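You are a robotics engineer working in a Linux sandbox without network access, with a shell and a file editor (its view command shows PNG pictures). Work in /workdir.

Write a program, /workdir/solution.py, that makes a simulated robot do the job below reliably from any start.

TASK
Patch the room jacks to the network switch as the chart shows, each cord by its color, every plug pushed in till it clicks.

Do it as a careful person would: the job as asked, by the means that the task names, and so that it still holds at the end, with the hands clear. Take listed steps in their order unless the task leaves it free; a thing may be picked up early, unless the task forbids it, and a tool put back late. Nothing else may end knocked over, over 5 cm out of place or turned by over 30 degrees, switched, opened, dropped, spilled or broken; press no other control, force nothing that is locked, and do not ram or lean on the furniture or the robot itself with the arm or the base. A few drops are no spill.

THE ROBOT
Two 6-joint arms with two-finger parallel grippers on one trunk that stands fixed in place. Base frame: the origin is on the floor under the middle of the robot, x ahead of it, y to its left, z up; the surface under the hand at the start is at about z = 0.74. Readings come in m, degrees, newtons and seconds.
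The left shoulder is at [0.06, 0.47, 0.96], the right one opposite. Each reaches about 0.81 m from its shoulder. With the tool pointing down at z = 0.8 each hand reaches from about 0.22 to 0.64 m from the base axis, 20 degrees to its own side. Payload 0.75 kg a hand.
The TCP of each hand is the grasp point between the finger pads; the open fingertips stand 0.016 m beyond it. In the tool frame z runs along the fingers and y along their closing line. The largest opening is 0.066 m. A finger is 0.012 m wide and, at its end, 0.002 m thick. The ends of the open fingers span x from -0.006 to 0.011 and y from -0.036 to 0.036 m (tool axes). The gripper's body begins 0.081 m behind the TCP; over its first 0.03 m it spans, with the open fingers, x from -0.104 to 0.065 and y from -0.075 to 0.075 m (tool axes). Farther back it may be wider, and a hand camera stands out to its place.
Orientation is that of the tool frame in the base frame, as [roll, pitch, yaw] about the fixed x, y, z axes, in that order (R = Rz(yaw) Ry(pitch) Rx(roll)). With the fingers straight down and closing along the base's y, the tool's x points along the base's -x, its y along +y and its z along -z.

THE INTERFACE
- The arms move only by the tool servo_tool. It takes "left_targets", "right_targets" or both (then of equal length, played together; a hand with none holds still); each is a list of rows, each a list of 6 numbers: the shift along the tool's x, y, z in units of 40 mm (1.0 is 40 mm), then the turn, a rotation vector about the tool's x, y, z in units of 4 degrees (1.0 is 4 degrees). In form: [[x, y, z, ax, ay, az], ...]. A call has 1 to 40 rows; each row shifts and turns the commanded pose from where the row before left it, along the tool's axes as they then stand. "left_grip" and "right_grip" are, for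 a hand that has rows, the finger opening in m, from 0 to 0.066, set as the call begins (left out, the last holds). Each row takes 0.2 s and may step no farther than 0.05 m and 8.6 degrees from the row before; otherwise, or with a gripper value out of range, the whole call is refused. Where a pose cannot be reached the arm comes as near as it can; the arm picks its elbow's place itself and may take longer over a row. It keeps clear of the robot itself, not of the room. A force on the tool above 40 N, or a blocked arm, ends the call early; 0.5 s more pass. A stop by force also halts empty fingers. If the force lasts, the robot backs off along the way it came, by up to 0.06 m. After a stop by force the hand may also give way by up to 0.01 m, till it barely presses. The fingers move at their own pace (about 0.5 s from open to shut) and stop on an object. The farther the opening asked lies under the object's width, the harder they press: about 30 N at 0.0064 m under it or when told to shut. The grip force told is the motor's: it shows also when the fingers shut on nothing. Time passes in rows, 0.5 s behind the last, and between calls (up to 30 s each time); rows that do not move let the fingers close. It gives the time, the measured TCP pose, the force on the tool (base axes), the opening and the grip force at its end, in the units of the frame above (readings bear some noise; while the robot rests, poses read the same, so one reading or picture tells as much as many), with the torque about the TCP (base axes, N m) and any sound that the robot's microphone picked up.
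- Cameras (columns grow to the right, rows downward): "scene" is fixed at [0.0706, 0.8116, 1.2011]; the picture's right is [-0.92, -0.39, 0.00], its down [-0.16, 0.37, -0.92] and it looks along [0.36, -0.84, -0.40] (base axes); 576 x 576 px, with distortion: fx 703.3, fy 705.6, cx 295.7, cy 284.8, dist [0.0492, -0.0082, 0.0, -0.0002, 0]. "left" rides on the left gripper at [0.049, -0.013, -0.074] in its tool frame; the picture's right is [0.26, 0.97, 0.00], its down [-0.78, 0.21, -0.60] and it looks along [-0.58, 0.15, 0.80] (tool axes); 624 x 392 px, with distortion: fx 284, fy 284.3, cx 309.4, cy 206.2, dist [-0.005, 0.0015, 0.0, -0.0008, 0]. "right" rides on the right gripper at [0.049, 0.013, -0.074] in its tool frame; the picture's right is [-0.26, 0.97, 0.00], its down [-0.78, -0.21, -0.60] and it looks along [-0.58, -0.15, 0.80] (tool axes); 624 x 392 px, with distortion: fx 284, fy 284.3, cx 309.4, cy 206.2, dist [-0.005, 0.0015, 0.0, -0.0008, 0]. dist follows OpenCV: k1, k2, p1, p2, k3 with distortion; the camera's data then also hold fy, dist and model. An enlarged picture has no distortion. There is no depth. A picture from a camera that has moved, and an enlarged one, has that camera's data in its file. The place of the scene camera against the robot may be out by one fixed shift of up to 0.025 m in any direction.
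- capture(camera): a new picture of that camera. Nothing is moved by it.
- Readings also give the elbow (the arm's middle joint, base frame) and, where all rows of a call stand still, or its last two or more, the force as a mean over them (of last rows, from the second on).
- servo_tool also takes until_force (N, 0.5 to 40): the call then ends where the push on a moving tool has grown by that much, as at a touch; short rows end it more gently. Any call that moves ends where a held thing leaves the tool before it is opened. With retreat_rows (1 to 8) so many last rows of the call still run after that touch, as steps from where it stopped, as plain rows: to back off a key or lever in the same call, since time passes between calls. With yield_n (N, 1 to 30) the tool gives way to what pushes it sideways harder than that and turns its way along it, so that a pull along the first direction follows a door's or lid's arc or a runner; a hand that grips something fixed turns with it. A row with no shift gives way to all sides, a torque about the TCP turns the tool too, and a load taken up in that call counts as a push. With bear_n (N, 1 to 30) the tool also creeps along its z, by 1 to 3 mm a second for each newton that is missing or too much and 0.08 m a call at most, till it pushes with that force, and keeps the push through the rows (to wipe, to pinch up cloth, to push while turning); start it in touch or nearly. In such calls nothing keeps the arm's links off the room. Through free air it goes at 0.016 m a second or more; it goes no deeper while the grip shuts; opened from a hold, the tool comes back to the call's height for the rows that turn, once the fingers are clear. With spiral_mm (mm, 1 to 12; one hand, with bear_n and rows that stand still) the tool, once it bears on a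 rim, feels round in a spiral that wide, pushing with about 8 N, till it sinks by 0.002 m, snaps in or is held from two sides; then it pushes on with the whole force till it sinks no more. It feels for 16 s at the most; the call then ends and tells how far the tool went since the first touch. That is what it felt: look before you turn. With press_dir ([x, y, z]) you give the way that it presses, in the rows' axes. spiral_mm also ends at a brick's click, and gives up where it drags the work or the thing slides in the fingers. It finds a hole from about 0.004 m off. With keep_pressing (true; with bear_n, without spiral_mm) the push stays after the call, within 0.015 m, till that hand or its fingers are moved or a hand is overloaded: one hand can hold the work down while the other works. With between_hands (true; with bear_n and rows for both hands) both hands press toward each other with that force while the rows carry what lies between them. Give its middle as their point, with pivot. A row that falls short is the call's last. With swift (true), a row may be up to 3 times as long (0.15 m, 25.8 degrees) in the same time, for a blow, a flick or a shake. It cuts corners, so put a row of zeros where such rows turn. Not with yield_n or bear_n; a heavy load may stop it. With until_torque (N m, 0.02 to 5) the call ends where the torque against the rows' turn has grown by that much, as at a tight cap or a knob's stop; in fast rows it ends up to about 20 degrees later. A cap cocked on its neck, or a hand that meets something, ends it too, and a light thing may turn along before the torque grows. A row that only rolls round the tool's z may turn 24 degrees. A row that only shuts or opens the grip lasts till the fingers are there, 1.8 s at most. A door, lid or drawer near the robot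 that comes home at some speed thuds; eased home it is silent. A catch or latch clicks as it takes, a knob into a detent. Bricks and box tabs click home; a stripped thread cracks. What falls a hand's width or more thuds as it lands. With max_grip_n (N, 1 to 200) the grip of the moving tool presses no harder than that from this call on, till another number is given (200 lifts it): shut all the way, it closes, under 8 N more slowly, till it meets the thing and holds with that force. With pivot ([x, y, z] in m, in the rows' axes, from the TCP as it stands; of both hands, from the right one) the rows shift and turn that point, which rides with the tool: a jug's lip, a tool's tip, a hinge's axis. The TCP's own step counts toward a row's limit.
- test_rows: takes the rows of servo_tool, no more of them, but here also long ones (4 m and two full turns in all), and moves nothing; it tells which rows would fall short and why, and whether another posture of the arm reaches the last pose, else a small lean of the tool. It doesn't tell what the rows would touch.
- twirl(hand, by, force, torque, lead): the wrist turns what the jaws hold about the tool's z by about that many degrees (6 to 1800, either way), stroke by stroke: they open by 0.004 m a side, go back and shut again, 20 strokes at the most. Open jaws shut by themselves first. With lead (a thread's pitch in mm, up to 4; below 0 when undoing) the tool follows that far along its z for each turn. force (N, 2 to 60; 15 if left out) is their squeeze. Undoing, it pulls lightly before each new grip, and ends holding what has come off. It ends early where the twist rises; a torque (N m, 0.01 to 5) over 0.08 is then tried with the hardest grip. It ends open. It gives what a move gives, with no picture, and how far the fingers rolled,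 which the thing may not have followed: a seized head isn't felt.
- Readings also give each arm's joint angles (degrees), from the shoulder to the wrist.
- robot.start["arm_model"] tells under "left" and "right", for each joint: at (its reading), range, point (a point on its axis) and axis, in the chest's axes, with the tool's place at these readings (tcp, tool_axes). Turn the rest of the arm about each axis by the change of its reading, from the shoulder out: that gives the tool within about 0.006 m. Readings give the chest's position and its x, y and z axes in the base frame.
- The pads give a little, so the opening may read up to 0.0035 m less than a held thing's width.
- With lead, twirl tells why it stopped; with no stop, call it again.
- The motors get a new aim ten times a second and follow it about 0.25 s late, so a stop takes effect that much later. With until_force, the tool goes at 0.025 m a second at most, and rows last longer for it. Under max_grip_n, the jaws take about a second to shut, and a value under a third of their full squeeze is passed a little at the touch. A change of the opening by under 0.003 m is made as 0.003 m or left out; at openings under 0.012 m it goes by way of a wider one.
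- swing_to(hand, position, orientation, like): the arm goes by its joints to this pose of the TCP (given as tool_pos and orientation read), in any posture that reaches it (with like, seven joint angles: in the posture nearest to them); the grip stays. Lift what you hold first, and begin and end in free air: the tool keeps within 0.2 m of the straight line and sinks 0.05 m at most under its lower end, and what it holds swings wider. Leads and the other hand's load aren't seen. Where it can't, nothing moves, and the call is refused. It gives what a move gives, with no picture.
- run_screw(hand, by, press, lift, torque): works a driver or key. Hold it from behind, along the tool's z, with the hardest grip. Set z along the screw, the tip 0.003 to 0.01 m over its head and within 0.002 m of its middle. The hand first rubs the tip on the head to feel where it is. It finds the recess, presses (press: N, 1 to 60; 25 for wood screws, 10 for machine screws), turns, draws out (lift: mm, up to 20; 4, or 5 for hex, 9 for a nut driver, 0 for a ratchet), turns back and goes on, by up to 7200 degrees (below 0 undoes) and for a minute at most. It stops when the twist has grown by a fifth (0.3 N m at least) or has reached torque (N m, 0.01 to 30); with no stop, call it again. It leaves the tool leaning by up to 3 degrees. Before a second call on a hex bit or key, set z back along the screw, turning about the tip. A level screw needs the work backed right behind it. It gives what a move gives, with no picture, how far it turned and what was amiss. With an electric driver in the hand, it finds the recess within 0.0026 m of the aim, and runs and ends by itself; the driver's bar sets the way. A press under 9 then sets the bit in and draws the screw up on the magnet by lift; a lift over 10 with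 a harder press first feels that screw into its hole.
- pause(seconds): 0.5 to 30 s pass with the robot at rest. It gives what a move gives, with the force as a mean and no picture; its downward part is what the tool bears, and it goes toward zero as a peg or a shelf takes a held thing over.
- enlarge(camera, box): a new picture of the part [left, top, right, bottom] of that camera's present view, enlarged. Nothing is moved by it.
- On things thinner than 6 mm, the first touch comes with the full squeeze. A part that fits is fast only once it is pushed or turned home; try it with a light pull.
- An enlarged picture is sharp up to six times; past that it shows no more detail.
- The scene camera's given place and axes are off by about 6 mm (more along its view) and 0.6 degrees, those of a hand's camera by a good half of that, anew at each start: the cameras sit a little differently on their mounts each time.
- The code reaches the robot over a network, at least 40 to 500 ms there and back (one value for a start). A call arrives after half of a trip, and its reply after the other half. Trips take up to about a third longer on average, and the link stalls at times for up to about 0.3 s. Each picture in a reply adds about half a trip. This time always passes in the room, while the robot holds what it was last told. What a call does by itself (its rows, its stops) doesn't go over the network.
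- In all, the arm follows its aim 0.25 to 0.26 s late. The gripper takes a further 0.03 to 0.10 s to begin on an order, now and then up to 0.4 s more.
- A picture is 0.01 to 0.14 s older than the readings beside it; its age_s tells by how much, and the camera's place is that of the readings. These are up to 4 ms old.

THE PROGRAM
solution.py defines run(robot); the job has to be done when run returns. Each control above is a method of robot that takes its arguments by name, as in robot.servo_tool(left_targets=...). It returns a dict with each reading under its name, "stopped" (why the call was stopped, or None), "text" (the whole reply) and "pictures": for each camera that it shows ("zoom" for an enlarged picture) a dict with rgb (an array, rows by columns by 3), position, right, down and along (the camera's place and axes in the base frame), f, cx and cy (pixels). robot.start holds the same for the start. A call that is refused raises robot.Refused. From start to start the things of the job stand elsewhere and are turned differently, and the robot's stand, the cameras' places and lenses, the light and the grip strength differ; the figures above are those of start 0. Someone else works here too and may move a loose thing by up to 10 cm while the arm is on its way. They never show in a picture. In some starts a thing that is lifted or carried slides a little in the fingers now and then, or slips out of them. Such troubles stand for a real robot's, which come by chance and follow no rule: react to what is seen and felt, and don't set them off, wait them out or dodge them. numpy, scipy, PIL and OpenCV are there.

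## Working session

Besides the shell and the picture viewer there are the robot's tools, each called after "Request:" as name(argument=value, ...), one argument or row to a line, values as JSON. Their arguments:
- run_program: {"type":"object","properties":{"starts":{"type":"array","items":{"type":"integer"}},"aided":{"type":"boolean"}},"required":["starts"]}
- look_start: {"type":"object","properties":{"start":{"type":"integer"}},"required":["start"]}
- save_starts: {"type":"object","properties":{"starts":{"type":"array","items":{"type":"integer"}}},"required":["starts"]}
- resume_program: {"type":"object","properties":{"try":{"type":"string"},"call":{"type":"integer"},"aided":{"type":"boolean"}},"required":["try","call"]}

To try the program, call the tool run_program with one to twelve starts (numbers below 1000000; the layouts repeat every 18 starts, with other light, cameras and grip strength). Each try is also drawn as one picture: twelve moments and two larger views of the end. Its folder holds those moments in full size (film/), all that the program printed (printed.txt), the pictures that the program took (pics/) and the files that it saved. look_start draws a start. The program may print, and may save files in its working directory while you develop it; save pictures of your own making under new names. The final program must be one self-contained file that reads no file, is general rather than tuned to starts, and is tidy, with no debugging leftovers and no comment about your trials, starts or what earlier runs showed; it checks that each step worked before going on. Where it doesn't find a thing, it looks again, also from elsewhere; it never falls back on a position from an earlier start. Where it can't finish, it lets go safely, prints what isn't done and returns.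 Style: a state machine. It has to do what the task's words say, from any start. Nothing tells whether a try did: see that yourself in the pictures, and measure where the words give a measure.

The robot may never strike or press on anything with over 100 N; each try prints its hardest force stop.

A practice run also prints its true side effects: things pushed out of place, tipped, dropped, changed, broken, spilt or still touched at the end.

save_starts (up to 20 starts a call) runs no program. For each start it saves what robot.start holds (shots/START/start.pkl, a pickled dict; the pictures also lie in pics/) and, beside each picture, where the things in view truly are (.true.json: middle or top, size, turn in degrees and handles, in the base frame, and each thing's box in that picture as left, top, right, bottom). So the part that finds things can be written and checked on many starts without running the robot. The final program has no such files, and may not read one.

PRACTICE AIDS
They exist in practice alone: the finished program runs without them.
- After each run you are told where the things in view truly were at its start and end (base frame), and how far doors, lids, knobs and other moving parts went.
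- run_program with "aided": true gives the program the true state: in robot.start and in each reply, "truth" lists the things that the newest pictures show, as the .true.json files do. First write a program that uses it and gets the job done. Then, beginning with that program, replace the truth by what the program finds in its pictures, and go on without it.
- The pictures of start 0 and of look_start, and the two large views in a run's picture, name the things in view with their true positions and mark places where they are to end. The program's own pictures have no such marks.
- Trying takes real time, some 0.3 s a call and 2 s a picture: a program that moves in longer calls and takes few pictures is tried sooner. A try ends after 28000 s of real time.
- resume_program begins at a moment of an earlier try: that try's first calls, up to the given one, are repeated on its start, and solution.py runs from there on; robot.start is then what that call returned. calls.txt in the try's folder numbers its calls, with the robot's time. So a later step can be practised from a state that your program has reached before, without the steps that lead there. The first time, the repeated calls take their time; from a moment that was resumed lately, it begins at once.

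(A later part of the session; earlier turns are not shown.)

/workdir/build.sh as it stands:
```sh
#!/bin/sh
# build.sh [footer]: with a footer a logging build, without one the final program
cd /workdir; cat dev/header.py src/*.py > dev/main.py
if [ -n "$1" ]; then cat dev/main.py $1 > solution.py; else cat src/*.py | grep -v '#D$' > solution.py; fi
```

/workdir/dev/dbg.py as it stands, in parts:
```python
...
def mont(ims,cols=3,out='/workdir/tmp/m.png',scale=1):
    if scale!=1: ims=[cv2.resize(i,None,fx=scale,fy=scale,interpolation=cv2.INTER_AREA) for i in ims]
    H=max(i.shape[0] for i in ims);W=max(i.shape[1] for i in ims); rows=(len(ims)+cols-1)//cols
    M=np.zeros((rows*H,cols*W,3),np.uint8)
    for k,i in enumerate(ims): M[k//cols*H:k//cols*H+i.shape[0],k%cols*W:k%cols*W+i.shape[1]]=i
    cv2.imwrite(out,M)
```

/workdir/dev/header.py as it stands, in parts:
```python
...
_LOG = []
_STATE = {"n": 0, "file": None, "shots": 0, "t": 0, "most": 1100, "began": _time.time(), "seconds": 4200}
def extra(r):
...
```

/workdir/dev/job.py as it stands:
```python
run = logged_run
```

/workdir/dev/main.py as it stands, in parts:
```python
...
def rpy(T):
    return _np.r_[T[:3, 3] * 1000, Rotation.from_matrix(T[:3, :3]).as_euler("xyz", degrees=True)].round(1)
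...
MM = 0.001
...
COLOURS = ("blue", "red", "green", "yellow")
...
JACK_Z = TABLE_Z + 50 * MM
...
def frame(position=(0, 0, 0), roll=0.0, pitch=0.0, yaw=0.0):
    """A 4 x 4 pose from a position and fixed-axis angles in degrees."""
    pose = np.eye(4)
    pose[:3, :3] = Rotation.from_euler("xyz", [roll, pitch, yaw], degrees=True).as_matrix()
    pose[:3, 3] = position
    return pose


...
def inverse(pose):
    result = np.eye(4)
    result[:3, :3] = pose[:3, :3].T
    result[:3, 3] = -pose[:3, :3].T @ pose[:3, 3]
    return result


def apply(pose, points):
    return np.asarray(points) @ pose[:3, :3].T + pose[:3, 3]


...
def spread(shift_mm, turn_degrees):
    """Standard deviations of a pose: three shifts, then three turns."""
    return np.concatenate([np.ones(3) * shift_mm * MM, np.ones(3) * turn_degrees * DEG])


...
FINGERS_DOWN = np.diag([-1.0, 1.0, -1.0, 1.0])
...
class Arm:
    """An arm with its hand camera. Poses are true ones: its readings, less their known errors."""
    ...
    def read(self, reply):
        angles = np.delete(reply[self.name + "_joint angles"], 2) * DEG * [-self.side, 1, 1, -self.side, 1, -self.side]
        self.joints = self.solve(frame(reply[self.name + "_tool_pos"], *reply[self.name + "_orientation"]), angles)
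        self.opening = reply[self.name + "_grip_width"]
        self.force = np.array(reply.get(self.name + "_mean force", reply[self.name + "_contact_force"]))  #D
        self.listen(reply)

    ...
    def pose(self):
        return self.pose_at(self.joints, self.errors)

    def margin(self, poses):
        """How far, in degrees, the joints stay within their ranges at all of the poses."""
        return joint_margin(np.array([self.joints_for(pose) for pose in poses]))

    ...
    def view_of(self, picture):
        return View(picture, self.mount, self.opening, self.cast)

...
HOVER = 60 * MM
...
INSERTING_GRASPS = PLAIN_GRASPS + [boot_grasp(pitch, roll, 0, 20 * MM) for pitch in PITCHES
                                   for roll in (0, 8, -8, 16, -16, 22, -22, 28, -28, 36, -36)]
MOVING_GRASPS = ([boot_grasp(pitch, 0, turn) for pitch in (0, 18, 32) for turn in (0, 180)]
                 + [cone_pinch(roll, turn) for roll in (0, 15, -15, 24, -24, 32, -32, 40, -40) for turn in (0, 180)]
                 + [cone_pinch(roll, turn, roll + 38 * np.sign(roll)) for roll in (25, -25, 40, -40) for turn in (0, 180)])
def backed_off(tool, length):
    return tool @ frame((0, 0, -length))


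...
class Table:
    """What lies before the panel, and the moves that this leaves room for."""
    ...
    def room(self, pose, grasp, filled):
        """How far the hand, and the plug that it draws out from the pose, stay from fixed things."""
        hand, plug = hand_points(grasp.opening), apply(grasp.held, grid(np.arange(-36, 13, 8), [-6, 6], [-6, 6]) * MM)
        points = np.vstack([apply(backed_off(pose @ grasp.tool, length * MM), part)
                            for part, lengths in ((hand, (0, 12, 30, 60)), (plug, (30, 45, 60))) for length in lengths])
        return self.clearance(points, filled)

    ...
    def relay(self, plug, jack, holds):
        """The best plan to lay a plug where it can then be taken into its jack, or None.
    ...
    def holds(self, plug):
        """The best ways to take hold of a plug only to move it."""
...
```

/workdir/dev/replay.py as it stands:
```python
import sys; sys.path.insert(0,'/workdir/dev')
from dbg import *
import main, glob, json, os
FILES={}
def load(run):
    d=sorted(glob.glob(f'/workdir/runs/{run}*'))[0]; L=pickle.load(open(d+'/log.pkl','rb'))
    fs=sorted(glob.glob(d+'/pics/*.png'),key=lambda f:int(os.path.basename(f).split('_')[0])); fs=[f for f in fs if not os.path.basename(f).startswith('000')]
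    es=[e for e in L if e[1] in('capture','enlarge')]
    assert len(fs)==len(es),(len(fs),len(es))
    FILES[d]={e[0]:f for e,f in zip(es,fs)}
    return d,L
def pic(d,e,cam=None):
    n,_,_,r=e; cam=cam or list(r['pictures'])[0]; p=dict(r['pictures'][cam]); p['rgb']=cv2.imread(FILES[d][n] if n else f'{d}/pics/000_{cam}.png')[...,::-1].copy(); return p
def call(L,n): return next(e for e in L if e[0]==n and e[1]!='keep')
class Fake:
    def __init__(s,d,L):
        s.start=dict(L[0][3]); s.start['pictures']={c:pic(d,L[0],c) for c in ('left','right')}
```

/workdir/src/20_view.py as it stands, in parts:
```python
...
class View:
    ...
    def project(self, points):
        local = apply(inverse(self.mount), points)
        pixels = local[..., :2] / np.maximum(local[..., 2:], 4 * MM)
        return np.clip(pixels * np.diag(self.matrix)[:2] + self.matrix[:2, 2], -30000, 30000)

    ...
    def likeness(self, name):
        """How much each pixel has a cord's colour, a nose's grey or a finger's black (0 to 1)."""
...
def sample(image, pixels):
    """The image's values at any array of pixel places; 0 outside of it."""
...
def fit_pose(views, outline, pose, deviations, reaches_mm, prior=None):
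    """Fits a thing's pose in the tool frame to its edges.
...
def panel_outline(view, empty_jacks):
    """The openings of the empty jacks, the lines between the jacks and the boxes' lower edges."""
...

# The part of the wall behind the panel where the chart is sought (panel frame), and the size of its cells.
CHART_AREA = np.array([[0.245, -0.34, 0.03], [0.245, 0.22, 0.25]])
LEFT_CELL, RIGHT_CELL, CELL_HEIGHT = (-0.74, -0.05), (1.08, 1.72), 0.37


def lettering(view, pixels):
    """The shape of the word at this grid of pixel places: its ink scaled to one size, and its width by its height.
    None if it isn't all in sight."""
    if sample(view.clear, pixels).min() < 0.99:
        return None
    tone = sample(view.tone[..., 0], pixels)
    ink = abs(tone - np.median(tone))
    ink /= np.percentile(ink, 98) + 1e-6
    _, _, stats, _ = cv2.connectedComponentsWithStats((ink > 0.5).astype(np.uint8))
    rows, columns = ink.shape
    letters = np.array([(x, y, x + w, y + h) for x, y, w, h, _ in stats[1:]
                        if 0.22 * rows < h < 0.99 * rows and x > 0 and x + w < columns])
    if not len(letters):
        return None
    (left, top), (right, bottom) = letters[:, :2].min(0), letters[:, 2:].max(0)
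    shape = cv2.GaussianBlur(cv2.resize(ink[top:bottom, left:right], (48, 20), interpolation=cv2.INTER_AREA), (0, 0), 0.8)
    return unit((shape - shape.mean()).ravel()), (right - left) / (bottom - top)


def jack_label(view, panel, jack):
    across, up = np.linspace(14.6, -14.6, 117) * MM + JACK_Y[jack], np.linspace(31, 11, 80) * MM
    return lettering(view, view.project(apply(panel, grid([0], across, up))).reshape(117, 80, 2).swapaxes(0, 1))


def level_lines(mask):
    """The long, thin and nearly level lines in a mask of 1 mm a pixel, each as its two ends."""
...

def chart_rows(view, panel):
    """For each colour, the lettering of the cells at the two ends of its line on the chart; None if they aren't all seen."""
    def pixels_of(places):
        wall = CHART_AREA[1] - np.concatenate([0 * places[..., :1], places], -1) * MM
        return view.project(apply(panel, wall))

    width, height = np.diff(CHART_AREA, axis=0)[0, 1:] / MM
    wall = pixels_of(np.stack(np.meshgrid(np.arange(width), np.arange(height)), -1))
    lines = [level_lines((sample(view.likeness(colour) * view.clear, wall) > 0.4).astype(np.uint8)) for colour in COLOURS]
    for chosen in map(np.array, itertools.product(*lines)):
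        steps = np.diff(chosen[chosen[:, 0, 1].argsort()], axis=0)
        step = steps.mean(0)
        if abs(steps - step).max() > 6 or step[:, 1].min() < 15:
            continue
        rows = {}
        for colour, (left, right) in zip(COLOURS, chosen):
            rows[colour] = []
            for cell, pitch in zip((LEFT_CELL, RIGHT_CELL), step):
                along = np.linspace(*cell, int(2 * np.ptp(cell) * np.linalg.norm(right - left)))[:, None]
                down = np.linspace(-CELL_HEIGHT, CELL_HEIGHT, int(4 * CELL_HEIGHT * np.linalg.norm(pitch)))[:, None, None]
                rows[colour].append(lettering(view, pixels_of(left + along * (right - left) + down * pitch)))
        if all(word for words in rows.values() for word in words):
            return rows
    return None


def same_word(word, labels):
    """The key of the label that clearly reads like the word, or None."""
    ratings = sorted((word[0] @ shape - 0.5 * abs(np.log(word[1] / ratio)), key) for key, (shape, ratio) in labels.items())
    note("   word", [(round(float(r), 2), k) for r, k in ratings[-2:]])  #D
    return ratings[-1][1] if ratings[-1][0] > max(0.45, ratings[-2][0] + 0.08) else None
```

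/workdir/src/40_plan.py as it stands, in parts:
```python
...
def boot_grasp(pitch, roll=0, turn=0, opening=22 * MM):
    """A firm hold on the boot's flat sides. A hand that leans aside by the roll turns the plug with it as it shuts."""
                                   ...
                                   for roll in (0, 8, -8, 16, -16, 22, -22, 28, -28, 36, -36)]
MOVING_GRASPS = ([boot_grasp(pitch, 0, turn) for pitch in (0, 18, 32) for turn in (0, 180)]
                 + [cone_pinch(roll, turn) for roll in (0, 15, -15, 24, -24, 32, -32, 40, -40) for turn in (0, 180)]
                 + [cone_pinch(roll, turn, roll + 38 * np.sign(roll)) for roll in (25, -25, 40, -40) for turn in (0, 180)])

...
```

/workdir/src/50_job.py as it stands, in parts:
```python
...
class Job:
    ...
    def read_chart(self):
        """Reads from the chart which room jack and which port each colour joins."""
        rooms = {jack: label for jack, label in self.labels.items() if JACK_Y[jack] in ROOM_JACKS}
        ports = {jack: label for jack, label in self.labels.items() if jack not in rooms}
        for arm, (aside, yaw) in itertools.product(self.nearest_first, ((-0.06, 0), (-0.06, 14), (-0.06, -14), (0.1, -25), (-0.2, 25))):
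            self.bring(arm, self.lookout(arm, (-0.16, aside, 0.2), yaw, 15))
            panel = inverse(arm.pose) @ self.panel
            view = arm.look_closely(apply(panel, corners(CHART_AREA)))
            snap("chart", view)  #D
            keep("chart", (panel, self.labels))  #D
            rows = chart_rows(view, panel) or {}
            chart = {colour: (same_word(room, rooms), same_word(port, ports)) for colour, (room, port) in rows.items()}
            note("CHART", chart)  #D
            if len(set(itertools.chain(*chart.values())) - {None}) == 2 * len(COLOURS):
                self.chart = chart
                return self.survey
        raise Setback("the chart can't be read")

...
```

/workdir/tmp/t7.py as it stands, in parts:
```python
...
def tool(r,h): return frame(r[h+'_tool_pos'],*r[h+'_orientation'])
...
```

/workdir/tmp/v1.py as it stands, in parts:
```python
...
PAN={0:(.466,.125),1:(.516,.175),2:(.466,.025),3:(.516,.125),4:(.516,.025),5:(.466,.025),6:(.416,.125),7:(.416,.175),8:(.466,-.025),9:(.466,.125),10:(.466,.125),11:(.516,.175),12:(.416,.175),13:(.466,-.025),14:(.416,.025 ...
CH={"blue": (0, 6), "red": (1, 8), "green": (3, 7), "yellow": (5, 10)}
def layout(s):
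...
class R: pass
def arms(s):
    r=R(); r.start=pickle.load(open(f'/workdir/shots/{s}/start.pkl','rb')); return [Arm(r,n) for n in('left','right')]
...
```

```bash
cd /workdir && cat > tmp/v3.py <<'EOF'
import sys; sys.path.insert(0,'/workdir/tmp')
from v1 import *
A=arms(0); s=int(sys.argv[1]); P=frame((*PAN[s],JACK_Z)); C=R(); C.panel=P; t=Table(A,C); t.plugs=layout(s)
for p in t.plugs: print(p.colour,rpy(inverse(P)@p.pose)[[0,1,5]])
p=[q for q in t.plugs if q.colour==sys.argv[2]]
for q in p:
    print(rpy(inverse(P)@q.pose)[[0,1,5]])
    for g in MOVING_GRASPS[:24]+INSERTING_GRASPS[4:26]:
        r=t.room(q.pose,g,{}); tool=q.pose@g.tool
        if r>-.006: print('  ',Rotation.from_matrix((g.tool@FINGERS_DOWN)[:3,:3]).as_euler('XYZ',degrees=True).round(),round(g.opening*1e3),'room',round(r*1e3,1),[round(a.margin([tool,backed_off(tool,HOVER)])) for a in A])
    print([(round(c,1),a.name) for c,a,g in t.holds(q)])
    for j in CH[q.colour]:
        r=t.relay(q,j,t.holds(q)); print(j,r and r.cost)
EOF
python3 tmp/v3.py 7 red
```

```text
blue [-195.6  -34.5   98. ]
blue [-147.6  -34.5   98. ]
red [ -83.8  108.  -120. ]
red [ -41.8   84.  -120. ]
green [ -85.4 -162.9   61. ]
green [ -52.3 -180.4   66. ]
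yellow [-83.8 -25.6 -89. ]
yellow [-35.8 -24.6 -89. ]
[ -83.8  108.  -120. ]
   [-0.  0.  0.] 22 room 12.5 [22, -10]
   [ -0.   0. 180.] 22 room 12.5 [22, -10]
   [ -0. -18.   0.] 22 room 1.5 [28, -11]
   [ -0.  18. 180.] 22 room 21.4 [30, -11]
   [ -0.  32. 180.] 22 room 27.9 [28, -13]
   [-0.  0.  0.] 16 room 7.6 [22, -10]
   [ -0.   0. 180.] 16 room 11.7 [22, -10]
   [15.  0.  0.] 16 room 25.7 [-1, -11]
   [ 15.   0. 180.] 16 room 29.1 [-1, -11]
   [24.  0.  0.] 16 room 37.0 [-39, -12]
   [ 24.   0. 180.] 16 room 38.4 [-30, -11]
   [32.  0.  0.] 16 room 21.9 [-40, -12]
   [ 32.   0. 180.] 16 room 32.3 [-36, -12]
   [40.  0.  0.] 16 room -0.9 [-40, -14]
   [ 40.   0. 180.] 16 room 8.8 [-37, -14]
   [ -0. -18.   0.] 20 room 1.5 [28, -11]
   [  8. -18.   0.] 20 room 11.8 [19, -11]
   [ 16. -18.   0.] 20 room 21.9 [7, -11]
   [ 22. -18.  -0.] 20 room 27.6 [-2, -12]
   [ 28. -18.  -0.] 20 room 33.4 [-1, -12]
   [ 36. -18.  -0.] 20 room 26.6 [9, -13]
   [ -0. -25.   0.] 20 room -5.1 [32, -11]
   [  8. -25.   0.] 20 room 5.2 [22, -11]
   [ 16. -25.   0.] 20 room 15.2 [1, -12]
   [ 22. -25.   0.] 20 room 21.2 [-2, -12]
   [ 28. -25.   0.] 20 room 26.1 [0, -13]
   [ 36. -25.   0.] 20 room 32.8 [20, -13]
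[(np.float64(3.0), 'left'), (np.float64(3.8), 'left'), (np.float64(4.0), 'left'), (np.float64(4.0), 'left'), (np.float64(5.0), 'left'), (np.float64(6.0), 'left')]
1 4.654431360694834
8 5.615162161485037
[ -41.8   84.  -120. ]
   [ -0.  32. 180.] 22 room -1.4 [34, -13]
   [24.  0.  0.] 16 room -0.3 [-10, -12]
   [ 24.   0. 180.] 16 room -3.5 [-9, -12]
   [32.  0.  0.] 16 room 4.6 [-40, -12]
   [ 32.   0. 180.] 16 room 4.0 [-35, -12]
   [40.  0.  0.] 16 room 5.3 [-40, -14]
   [ 40.   0. 180.] 16 room 5.5 [-37, -14]
   [ 36. -18.  -0.] 20 room -0.8 [16, -13]
[]
1 None
8 None
```

View /workdir/shots/7/pics/000_scene.png

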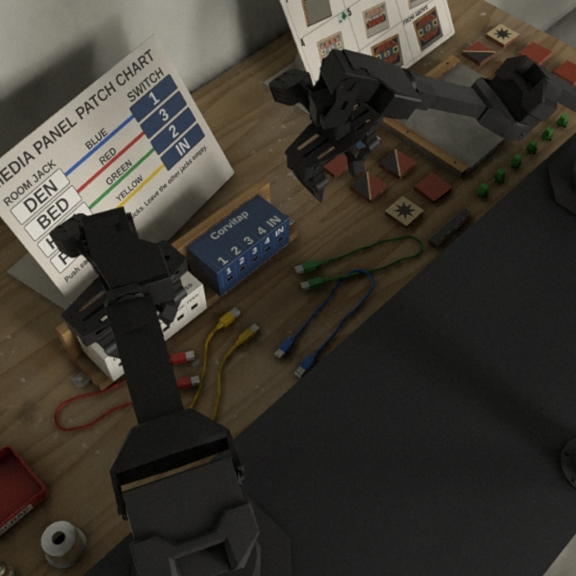

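```bash
cd /workdir && python3 - <<'EOF'
p='src/40_plan.py'; s=open(p).read()
s=s.replace('''MOVING_GRASPS = ([boot_grasp(pitch, 0, turn) for pitch in (0, 18, 32) for turn in (0, 180)]
''','''MOVING_GRASPS = ([boot_grasp(pitch, 0, turn) for pitch in (0, 18, 32) for turn in (0, 180)]
                 + [boot_grasp(pitch, roll, turn, 20 * MM) for pitch in (0, 18, 34) for roll in (13, -13, 26, -26) for turn in (0, 180)]
''')
open(p,'w').write(s)
EOF
./build.sh dev/job.py; (python3 tmp/v1.py 0 1 2 3 4 5 6 7 8 > tmp/o1.txt 2>&1 &  python3 tmp/v1.py 9 10 11 12 13 14 15 16 17 > tmp/o2.txt 2>&1; wait); cat tmp/o1.txt tmp/o2.txt
```

```text
0 8 g7Lp18r-22 g3Lp18 r1Lp18 r8Lp25r-8~55 b6Rp18*(-160,-60,86) b6Lp25 b0Rp18*(-160,-40,89) b0Lp18 y5Lp25r-8 y10Lp38~58 8s
1 8 r1Lp-18r13*(-115,100,-118) g7Lp-0r-24*(-100,-60,58) g7Lp18r-8 g3Lp25 r1Lp25r16 r8Lp25 b6Lp25 b0Lp18 y5Lp25 y10Lp38~57 17s
2 8 r1Lp-0r32*(-85,80,-84) g7Rp25r-16 g3Rp18*(-130,40,84) g3Lp18 r1Lp32 r8Lp18r13*(-115,-100,-84) r8Rp18 b6Rp32 b0Rp18*(-130,60,98) b0Lp18 y5Lp25 y10Lp18*(-130,-100,-92) y10Rp18 15s
3 8 r1Lp25 r8Lp25r-8~58 g7Lp18r-8~58 g3Lp18 y5Lp25 y10Lp18*(-190,-220,-92) y10Rp25~55 b6Rp32*(-190,-0,99) b6Lp25 b0Lp-18*(-160,20,105) b0Lp25 12s
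4 8 r1Lp-0r32*(-70,120,-65) r1Lp25 r8Lp18*(-145,-100,-66) r8Rp25 g7Rp25r-8 g3Rp32*(-130,80,82) g3Lp25 y5Lp-0r32*(-115,20,-97) y5Lp32r16 y10Lp32*(-130,-120,-72) y10Rp25 b6Rp38 b0Rp18*(-160,60,88) b0Lp18 25s
5 8 r1Lp18r8 r8Lp18*(-130,-100,-94) g7Rp25r-8 g3Rp18*(-130,40,80) r8Rp18 g3Lp18 b6Rp32 b0Rp18*(-145,60,97) b0Lp18 y5Lp25 y10Lp32*(-130,-140,-102) y10Rp18 11s
6 8 g7Lp18r-8 g3Lp25 r1Lp-0*(-115,80,-113) r1Lp25 r8Lp32 y5Lp18r-22 y10Lp32r-8~57 b6Rp18r13*(-145,-80,90) b6Rp38~58 b0Lp18 10s
7 8 r1Lp-34r13*(-115,120,-120) g7Lp18r-28 g3Lp18 y5Lp-0r15*(-85,-0,-89) r1Lp18r8 r8Lp25 y5Lp25 y10Lp32r8 b6Lp25r16 b0Lp18 20s
8 8 g7Rp25r-8 r1Lp25 r8Lp18*(-130,-40,-78) g3Rp18*(-145,80,75) r8Rp18 g3Lp25 y5Lp32~55 y10Rp25 b6Rp18r8 b0Rp18*(-160,80,84) b0Lp18 13s
9 8 r1Lp38r8 r8Lp38 g7Rp38r-8~58 g3Rp18*(-115,-40,86) g3Lp18 y5Lp25 y10Lp38~58 b6Lp25 b0Lp18 8s
10 8 g7Lp-0r-32*(-70,20,76) g7Lp32 g3Lp25 r1Lp-0r32*(-70,120,-85) r1Lp32 r8Lp25r16~55 y5Lp25r-8 y10Lp38r-8~58 b6Lp25r16 b0Lp25 16s
11 8 g7Rp34r-13*(-115,-60,50) y5Lp25r16 y10Lp38~57 r1Lp-0r32*(-85,100,-84) r1Lp25 r8Lp38r8 g7Lp18r-8 g3Lp25 b6Lp25 b0Lp18 28s
12 8 g7Lp-0r-32*(-85,-60,84) g7Lp25 r1Lp-0r32*(-70,100,-75) g3Lp18r-8 r1Lp18 r8Lp-32*(-100,20,-100) r8Lp25 y5Lp25r-8 y10Lp32 b6Lp18r16 b0Lp18 18s
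13 8 r1Lp18r22 r8Lp18r13*(-115,-60,-80) r8Rp25 g7Rp25r-22 g3Rp18*(-145,120,98) g3Lp25 y5Lp38 y10Rp18 b6Rp25r16 b0Rp18*(-160,80,89) b0Lp18 14s
14 6 g7Rp25r-22 r1Lp18 g3Rp18r-13*(-115,20,74) r8Lp18*(-130,-60,-74) g3Lp18 r8Rp18 b6Rp25r8 y5Lp25 6s
15 8 r1Lp18r16 g7Rp18r-16 g3Rp18*(-130,60,93) r8Lp18*(-115,-100,-83) r8Rp18 g3Lp18 y5Lp25 y10Rp18r8 b6Rp25r8 b0Rp18*(-145,20,67) b0Lp25 14s
16 8 r1Lp18r22 r8Lp18r13*(-130,-60,-82) r8Rp25 g7Rp25r-8 g3Rp18*(-130,100,85) g3Lp25 b6Rp18r8 b0Rp18*(-130,120,73) b0Lp25 y5Lp38 y10Lp18*(-145,-40,-92) y10Rp18 7s
17 8 r1Lp25r16 r8Lp38 g7Rp34r-13*(-100,-80,48) g7Lp25 g3Rp32*(-145,-40,73) g3Lp25 b6Lp25 b0Lp18 y5Lp25 y10Lp38~57 12s
```

```bash
cd /workdir && cat dev/dbg.py; cat > tmp/x1.py <<'EOF'
# chart reader on logged wide views
import sys; sys.path.insert(0,'/workdir/dev')
from replay import *
main.note=lambda *a: print(*a) if 'word' in a[0] else None
for run in sys.argv[1:]:
    d,L=load(run); F=Fake(d,L); A={n:Arm(F,n) for n in('left','right')}
    T=[x for x in L if x[1]=='keep' and x[2]=='table'][0][3]; labels={}
    for e in [x for x in L if x[1]=='capture' and x[0]<45]:
        h=e[2]['camera']; a=A[h]; a.read([x for x in L if x[0]<e[0] and x[1]=='servo_tool'][-1][3]); a.errors=T[4][h=='right']
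        v=a.view_of(pic(d,e)); pose=inverse(a.pose)@T[0]
        if len(labels)<11:
            pose,sh,c=fit_pose([v],lambda view,_:panel_outline(view,range(11)),pose,spread(15,3),(3,2,1.2,.6,.3))
            for j in range(11):
                l=jack_label(v,pose,j)
                if l and j not in labels and sh>.6: labels[j]=l
            print(e[0],'labels',{j:round(float(l[1]),1) for j,l in labels.items()})
        else:
            rows=chart_rows(v,pose)
            if rows: print(e[0],{c:(same_word(r[0],{j:l for j,l in labels.items() if j<6}),same_word(r[1],{j:l for j,l in labels.items() if j>5})) for c,r in rows.items()})
EOF
python3 tmp/x1.py 024_start18 024_start19 024_start20
```

```text
import sys; sys.path.insert(0,'/workdir/dev')
from main import *; import pickle,time
np.set_printoptions(precision=2,suppress=True,linewidth=170)
def vec(T): return to_vector(T)/spread(1,1)
def rpy(T): return np.r_[T[:3,3]*1000,Rotation.from_matrix(T[:3,:3]).as_euler('xyz',degrees=True)]
def toolof(r,h): return frame(r[h+'_tool_pos'],*r[h+'_orientation'])
def draw(v,items,gamma=0.7,mask=False):
    im=(255*(v.rgb[...,::-1]/255.)**gamma).astype(np.uint8).copy()
    if mask: im[v.clear<.5,0]=120
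    for P,col in items:
        for p in v.project(P): cv2.circle(im,tuple(p.round().astype(int)),1 if v.focal>500 else 0,col,-1)
    return im[::-1,::-1].copy()
def mont(ims,cols=3,out='/workdir/tmp/m.png',scale=1):
    if scale!=1: ims=[cv2.resize(i,None,fx=scale,fy=scale,interpolation=cv2.INTER_AREA) for i in ims]
    H=max(i.shape[0] for i in ims);W=max(i.shape[1] for i in ims); rows=(len(ims)+cols-1)//cols
    M=np.zeros((rows*H,cols*W,3),np.uint8)
    for k,i in enumerate(ims): M[k//cols*H:k//cols*H+i.shape[0],k%cols*W:k%cols*W+i.shape[1]]=i
    cv2.imwrite(out,M)
3 labels {0: 2.8, 1: 2.8, 2: 3.4, 3: 3.4, 4: 3.8, 5: 3.6, 6: 0.7, 7: 0.7, 8: 0.7, 9: 0.8, 10: 1.3}
3 labels {4: 3.8, 5: 3.4, 6: 0.7, 7: 0.7}
5 labels {4: 3.8, 5: 3.4, 6: 0.7, 7: 0.7, 0: 2.8, 1: 2.8, 2: 3.2, 3: 3.4, 8: 0.7, 9: 0.8, 10: 1.2}
3 labels {0: 2.9, 1: 2.8, 2: 3.2, 3: 3.5, 4: 4.0, 5: 3.6, 6: 0.7, 7: 0.7}
5 labels {0: 2.9, 1: 2.8, 2: 3.2, 3: 3.5, 4: 4.0, 5: 3.6, 6: 0.7, 7: 0.7, 8: 0.7, 9: 0.8, 10: 1.3}
```

```bash
cd /workdir && cat > tmp/x2.py <<'EOF'
import sys; sys.path.insert(0,'/workdir/dev')
from replay import *
ims=[]
for arg in sys.argv[1:]:
    run,n=arg.split(':'); d,L=load(run); F=Fake(d,L); A={n:Arm(F,n) for n in('left','right')}
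    e=call(L,int(n)); h=e[2]['camera']; a=A[h]; a.read([x for x in L if x[0]<e[0] and x[1]=='servo_tool'][-1][3])
    K=[x for x in L if x[1]=='keep' and x[2]=='chart' and x[0]==int(n)]
    if K: panel=K[0][3][0]
    else: T=[x for x in L if x[1]=='keep' and x[2]=='table'][0][3]; a.errors=T[4][h=='right']; panel=inverse(a.pose)@T[0]
    v=a.view_of(pic(d,e))
    width, height = np.diff(CHART_AREA, axis=0)[0, 1:] / MM
    pl=np.stack(np.meshgrid(np.arange(width), np.arange(height)), -1)
    px=v.project(apply(panel,CHART_AREA[1]-np.concatenate([0*pl[...,:1],pl],-1)*MM))
    ims.append(sample(v.rgb,px)[...,::-1].copy())
    m=np.zeros_like(ims[-1])
    for c,bgr in zip(COLOURS,((255,0,0),(0,0,255),(0,255,0),(0,255,255))):
        k=sample(v.likeness(c)*v.clear,px); m=np.maximum(m,((k>.4)[...,None]*np.array(bgr)).astype(np.uint8)); print(c,[l.round().tolist() for l in level_lines((k>.4).astype(np.uint8))])
    ims.append(m)
mont(ims,2,scale=1.3)
EOF
grep -h "panel .* 0\.\|STATE survey" runs/024_start19/log.txt | sed -n 8,12p;  python3 tmp/x2.py 024_start18:26 024_start19:26 024_start20:26 024_start24:26
```

```text
[24]   panel right 0.84 249
[24] STATE survey
[26]   panel right 0.9 232
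[33]   panel right 0.81 130
[38]   panel right 0.9 304
blue [[[249.0, 97.0], [408.0, 101.0]]]
red [[[244.0, 129.0], [408.0, 135.0]]]
green [[[239.0, 164.0], [408.0, 171.0]]]
yellow [[[235.0, 202.0], [406.0, 211.0]]]
blue [[[278.0, 95.0], [431.0, 99.0]]]
red [[[272.0, 127.0], [429.0, 135.0]]]
green [[[263.0, 162.0], [426.0, 173.0]]]
yellow [[[257.0, 199.0], [421.0, 214.0]]]
blue [[[143.0, 103.0], [309.0, 101.0]]]
red [[[142.0, 139.0], [312.0, 136.0]]]
green [[[137.0, 176.0], [315.0, 174.0]]]
yellow [[[138.0, 217.0], [315.0, 214.0]]]
blue [[[144.0, 100.0], [303.0, 96.0]]]
red [[[141.0, 133.0], [304.0, 127.0]]]
green [[[135.0, 168.0], [306.0, 161.0]]]
yellow [[[134.0, 206.0], [305.0, 198.0]]]
```

View /workdir/tmp/m.png

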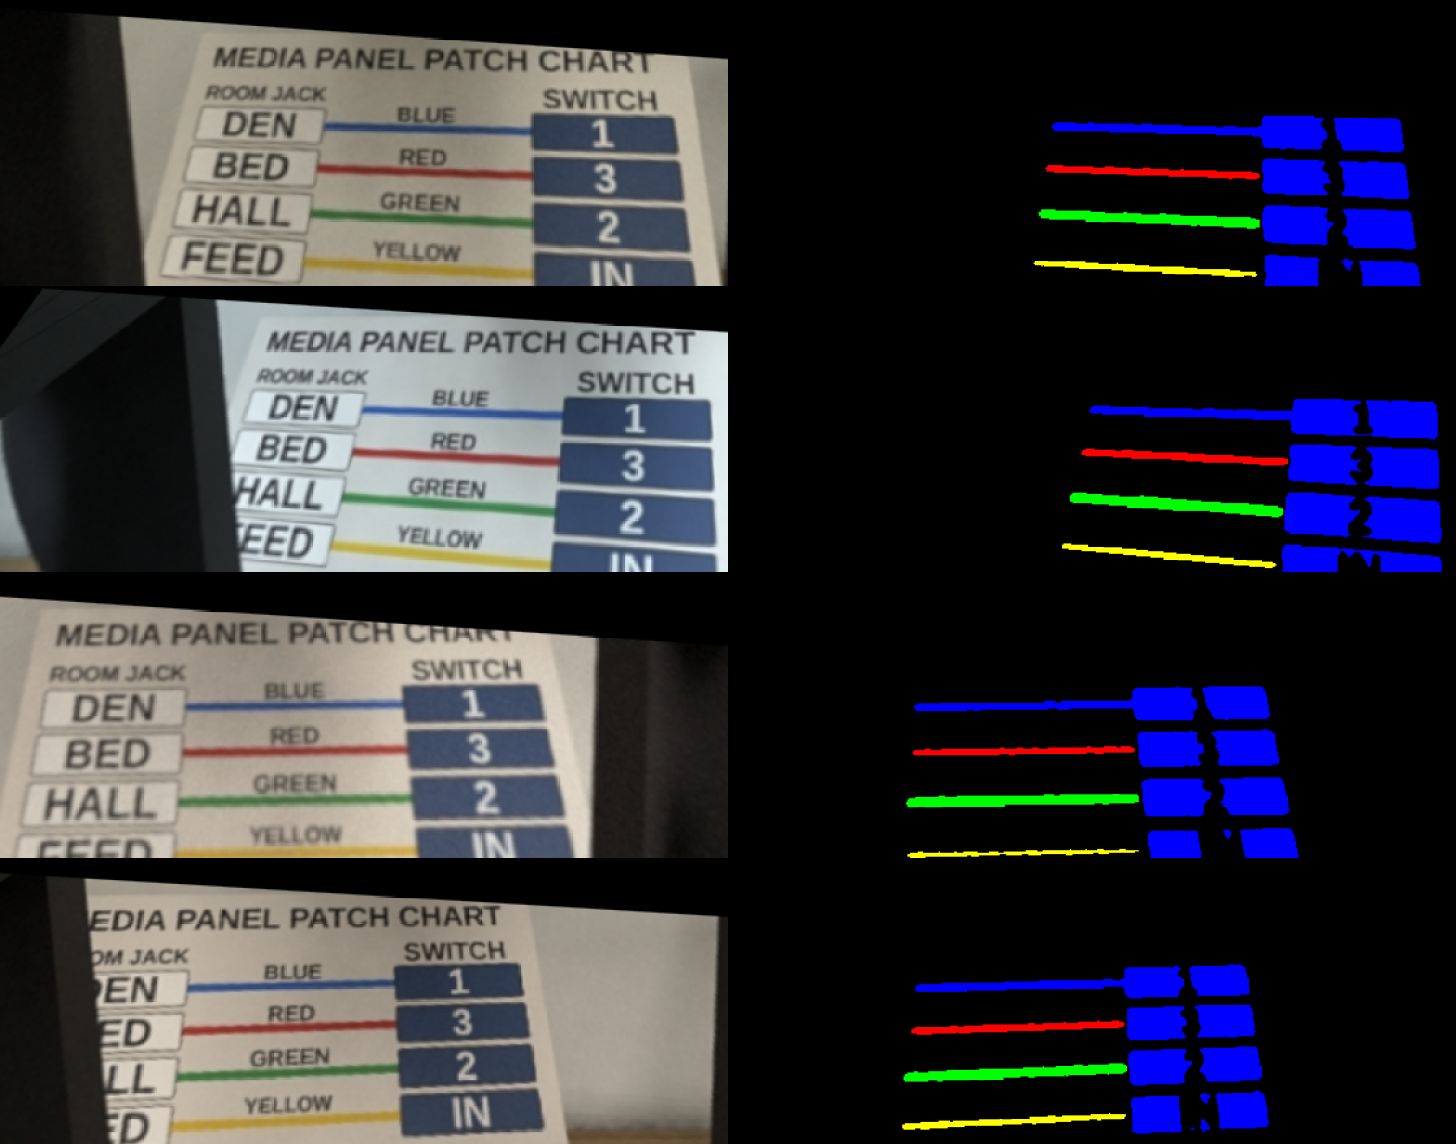

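```bash
cd /workdir && python3 - <<'EOF'
p='src/20_view.py'; s=open(p).read()
a=s.index("def chart_rows"); b=s.index("def same_word")
s=s[:a]+'''def chart_rows(view, panel):
    """For each colour, the lettering of the cells at the two ends of its line on the chart. Empty if they aren't all seen."""
    def pixels_of(places):
        wall = CHART_AREA[1] - np.concatenate([0 * places[..., :1], places], -1) * MM
        return view.project(apply(panel, wall))

    width, height = np.diff(CHART_AREA, axis=0)[0, 1:] / MM
    wall = pixels_of(np.stack(np.meshgrid(np.arange(width), np.arange(height)), -1))
    lines = [level_lines((sample(view.likeness(colour) * view.clear, wall) > 0.3).astype(np.uint8)) for colour in COLOURS]
    for chosen in map(np.array, itertools.product(*lines)):
        ranks = chosen[:, 0, 1].argsort().argsort()
        ends = np.array([(x, rank * CHART_ROW) for rank in ranks for x in (0, CHART_LINE)], float)
        mapping, _ = cv2.findHomography(ends, chosen.reshape(-1, 2))
        if mapping is None or abs(cv2.perspectiveTransform(ends[None], mapping) - chosen.reshape(-1, 2)).max() > 5:
            continue
        rows = {}
        for colour, rank in zip(COLOURS, ranks):
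            down = rank * CHART_ROW + np.arange(-CHART_CELL_HEIGHT / 2, CHART_CELL_HEIGHT / 2, 0.5)
            cells = [np.stack(np.meshgrid(np.arange(*cell, 0.5), down), -1) for cell in CHART_CELLS]
            rows[colour] = [lettering(view, pixels_of(cv2.perspectiveTransform(cell, mapping))) for cell in cells]
        if all(itertools.chain(*rows.values())):
            return rows
    return {}


'''+s[b:]
s=s.replace('''# The part of the wall behind the panel where the chart is sought (panel frame), and the size of its cells.
CHART_AREA = np.array([[0.245, -0.34, 0.03], [0.245, 0.22, 0.25]])
LEFT_CELL, RIGHT_CELL, CELL_HEIGHT = (-0.74, -0.05), (1.08, 1.72), 0.37
''','''# The plane behind the panel in which the chart is sought (panel frame), and the chart's layout in its own units.
CHART_AREA = np.array([[0.245, -0.38, -0.03], [0.245, 0.26, 0.2]])
CHART_LINE, CHART_ROW, CHART_CELLS, CHART_CELL_HEIGHT = 160, 36, ((-106, -8), (175, 258)), 27
''')
open(p,'w').write(s)
p='src/50_job.py'; s=open(p).read()
s=s.replace("rows = chart_rows(view, panel) or {}","rows = chart_rows(view, panel)")
open(p,'w').write(s)
p='tmp/x1.py'; s=open(p).read()
s=s.replace("            if rows: print(","            if rows: print([[round(float(w[1]),2) for w in r] for r in rows.values()]); print(")
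open(p,'w').write(s)
EOF
./build.sh dev/job.py; python3 tmp/x1.py 024_start18 024_start20 023_start3 023_start4 025_start12
```

```text
3 labels {0: 2.8, 1: 2.8, 2: 3.4, 3: 3.4, 4: 3.8, 5: 3.6, 6: 0.7, 7: 0.7, 8: 0.7, 9: 0.8, 10: 1.3}
[[2.71, 0.6], [2.58, 0.64], [3.39, 0.61], [3.62, 1.17]]
   word [(0.33, 1), (0.62, 0)]
   word [(0.41, 7), (0.94, 6)]
   word [(0.31, 0), (0.66, 1)]
   word [(0.62, 7), (0.93, 8)]
   word [(0.02, 1), (0.49, 3)]
   word [(0.61, 8), (0.93, 7)]
   word [(0.02, 5), (0.07, 3)]
   word [(-0.26, 9), (0.88, 10)]
26 {'blue': (0, 6), 'red': (1, 8), 'green': (3, 7), 'yellow': (None, 10)}
3 labels {0: 2.9, 1: 2.8, 2: 3.2, 3: 3.5, 4: 4.0, 5: 3.6, 6: 0.7, 7: 0.7}
5 labels {0: 2.9, 1: 2.8, 2: 3.2, 3: 3.5, 4: 4.0, 5: 3.6, 6: 0.7, 7: 0.7, 8: 0.7, 9: 0.8, 10: 1.3}
[[2.67, 0.6], [2.66, 0.62], [3.47, 0.6], [3.36, 1.12]]
   word [(0.45, 1), (0.78, 0)]
   word [(0.36, 7), (0.91, 6)]
   word [(0.41, 0), (0.77, 1)]
   word [(0.54, 6), (0.85, 8)]
   word [(0.03, 1), (0.75, 3)]
   word [(0.58, 8), (0.8, 7)]
   word [(0.12, 2), (0.64, 5)]
   word [(-0.09, 9), (0.77, 10)]
26 {'blue': (0, 6), 'red': (1, 8), 'green': (3, 7), 'yellow': (5, 10)}Traceback (most recent call last):
  File "/workdir/tmp/x1.py", line 7, in <module>
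    T=[x for x in L if x[1]=='keep' and x[2]=='table'][0][3]; labels={}
      ~~~~~~~~~~~~~~~~~~~~~~~~~~~~~~~~~~~~~~~~~~~~~~~~^^^
IndexError: list index out of range
```

```bash
cd /workdir && python3 - <<'EOF'
import sys; sys.path.insert(0,'/workdir/dev')
from replay import *
ims=[]; old=main.lettering
def spy(view,px):
    r=old(view,px)
    if r:
        a=cv2.resize(sample(view.rgb,px)[...,::-1].copy(),(200,80)); b=cv2.resize(cv2.normalize(r[0].reshape(20,48),None,0,255,32).astype(np.uint8),(200,80))
        ims.append(np.vstack([a,np.dstack([b]*3)]))
    return r
main.lettering=spy
run='024_start18'
d,L=load(run); F=Fake(d,L); A={n:Arm(F,n) for n in('left','right')}; T=[x for x in L if x[1]=='keep' and x[2]=='table'][0][3]
for n in (3,26):
    e=call(L,n); h=e[2]['camera']; a=A[h]; a.read([x for x in L if x[0]<e[0] and x[1]=='servo_tool'][-1][3]); a.errors=T[4][h=='right']
    v=a.view_of(pic(d,e)); pose=inverse(a.pose)@T[0]
    if n==3:
        pose,sh,c=fit_pose([v],lambda view,_:panel_outline(view,range(11)),pose,spread(15,3),(3,2,1.2,.6,.3))
        [jack_label(v,pose,j) for j in range(11)]
    else: chart_rows(v,pose)
mont(ims,7)
EOF
```

```text
(no output)
```

View /workdir/tmp/m.png

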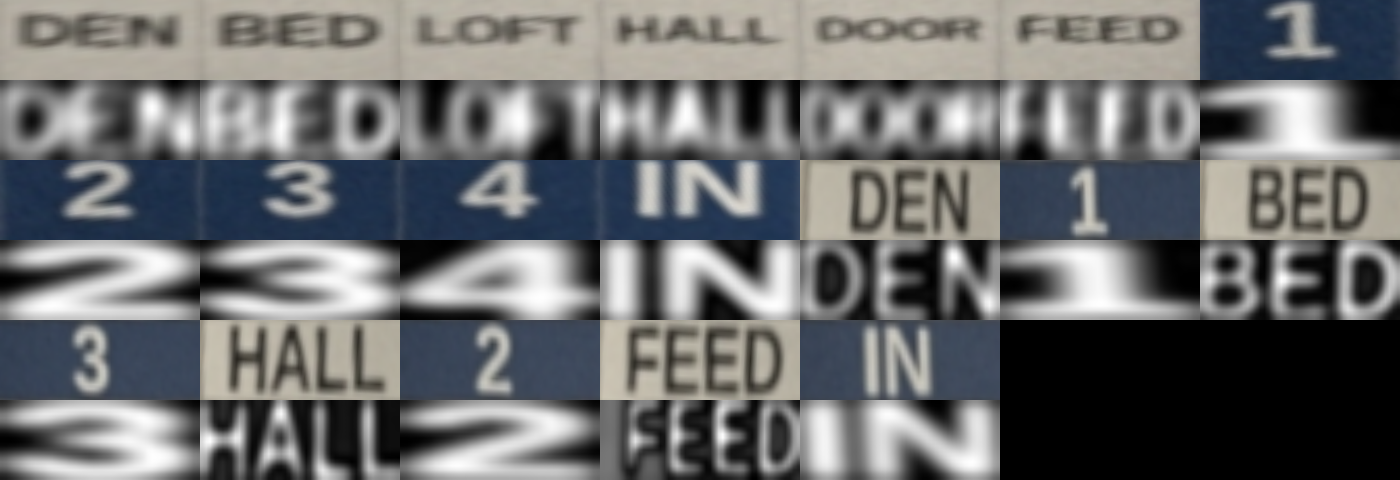

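```bash
cd /workdir && sed -i 's/((-106, -8), (175, 258)), 27/((-98, -6), (175, 258)), 27/; s/np.linspace(31, 11, 80)/np.linspace(33, 13, 80)/; s/(ink > 0.5).astype/(ink > 0.55).astype/' src/20_view.py && sed -i 's/"most": 1100/"most": 85/' dev/header.py && ./build.sh dev/job.py && python3 -c "import ast;ast.parse(open('solution.py').read())" && python3 -m pyflakes solution.py 2>&1 | head
```

```text
python3.13: No module named pyflakes
```

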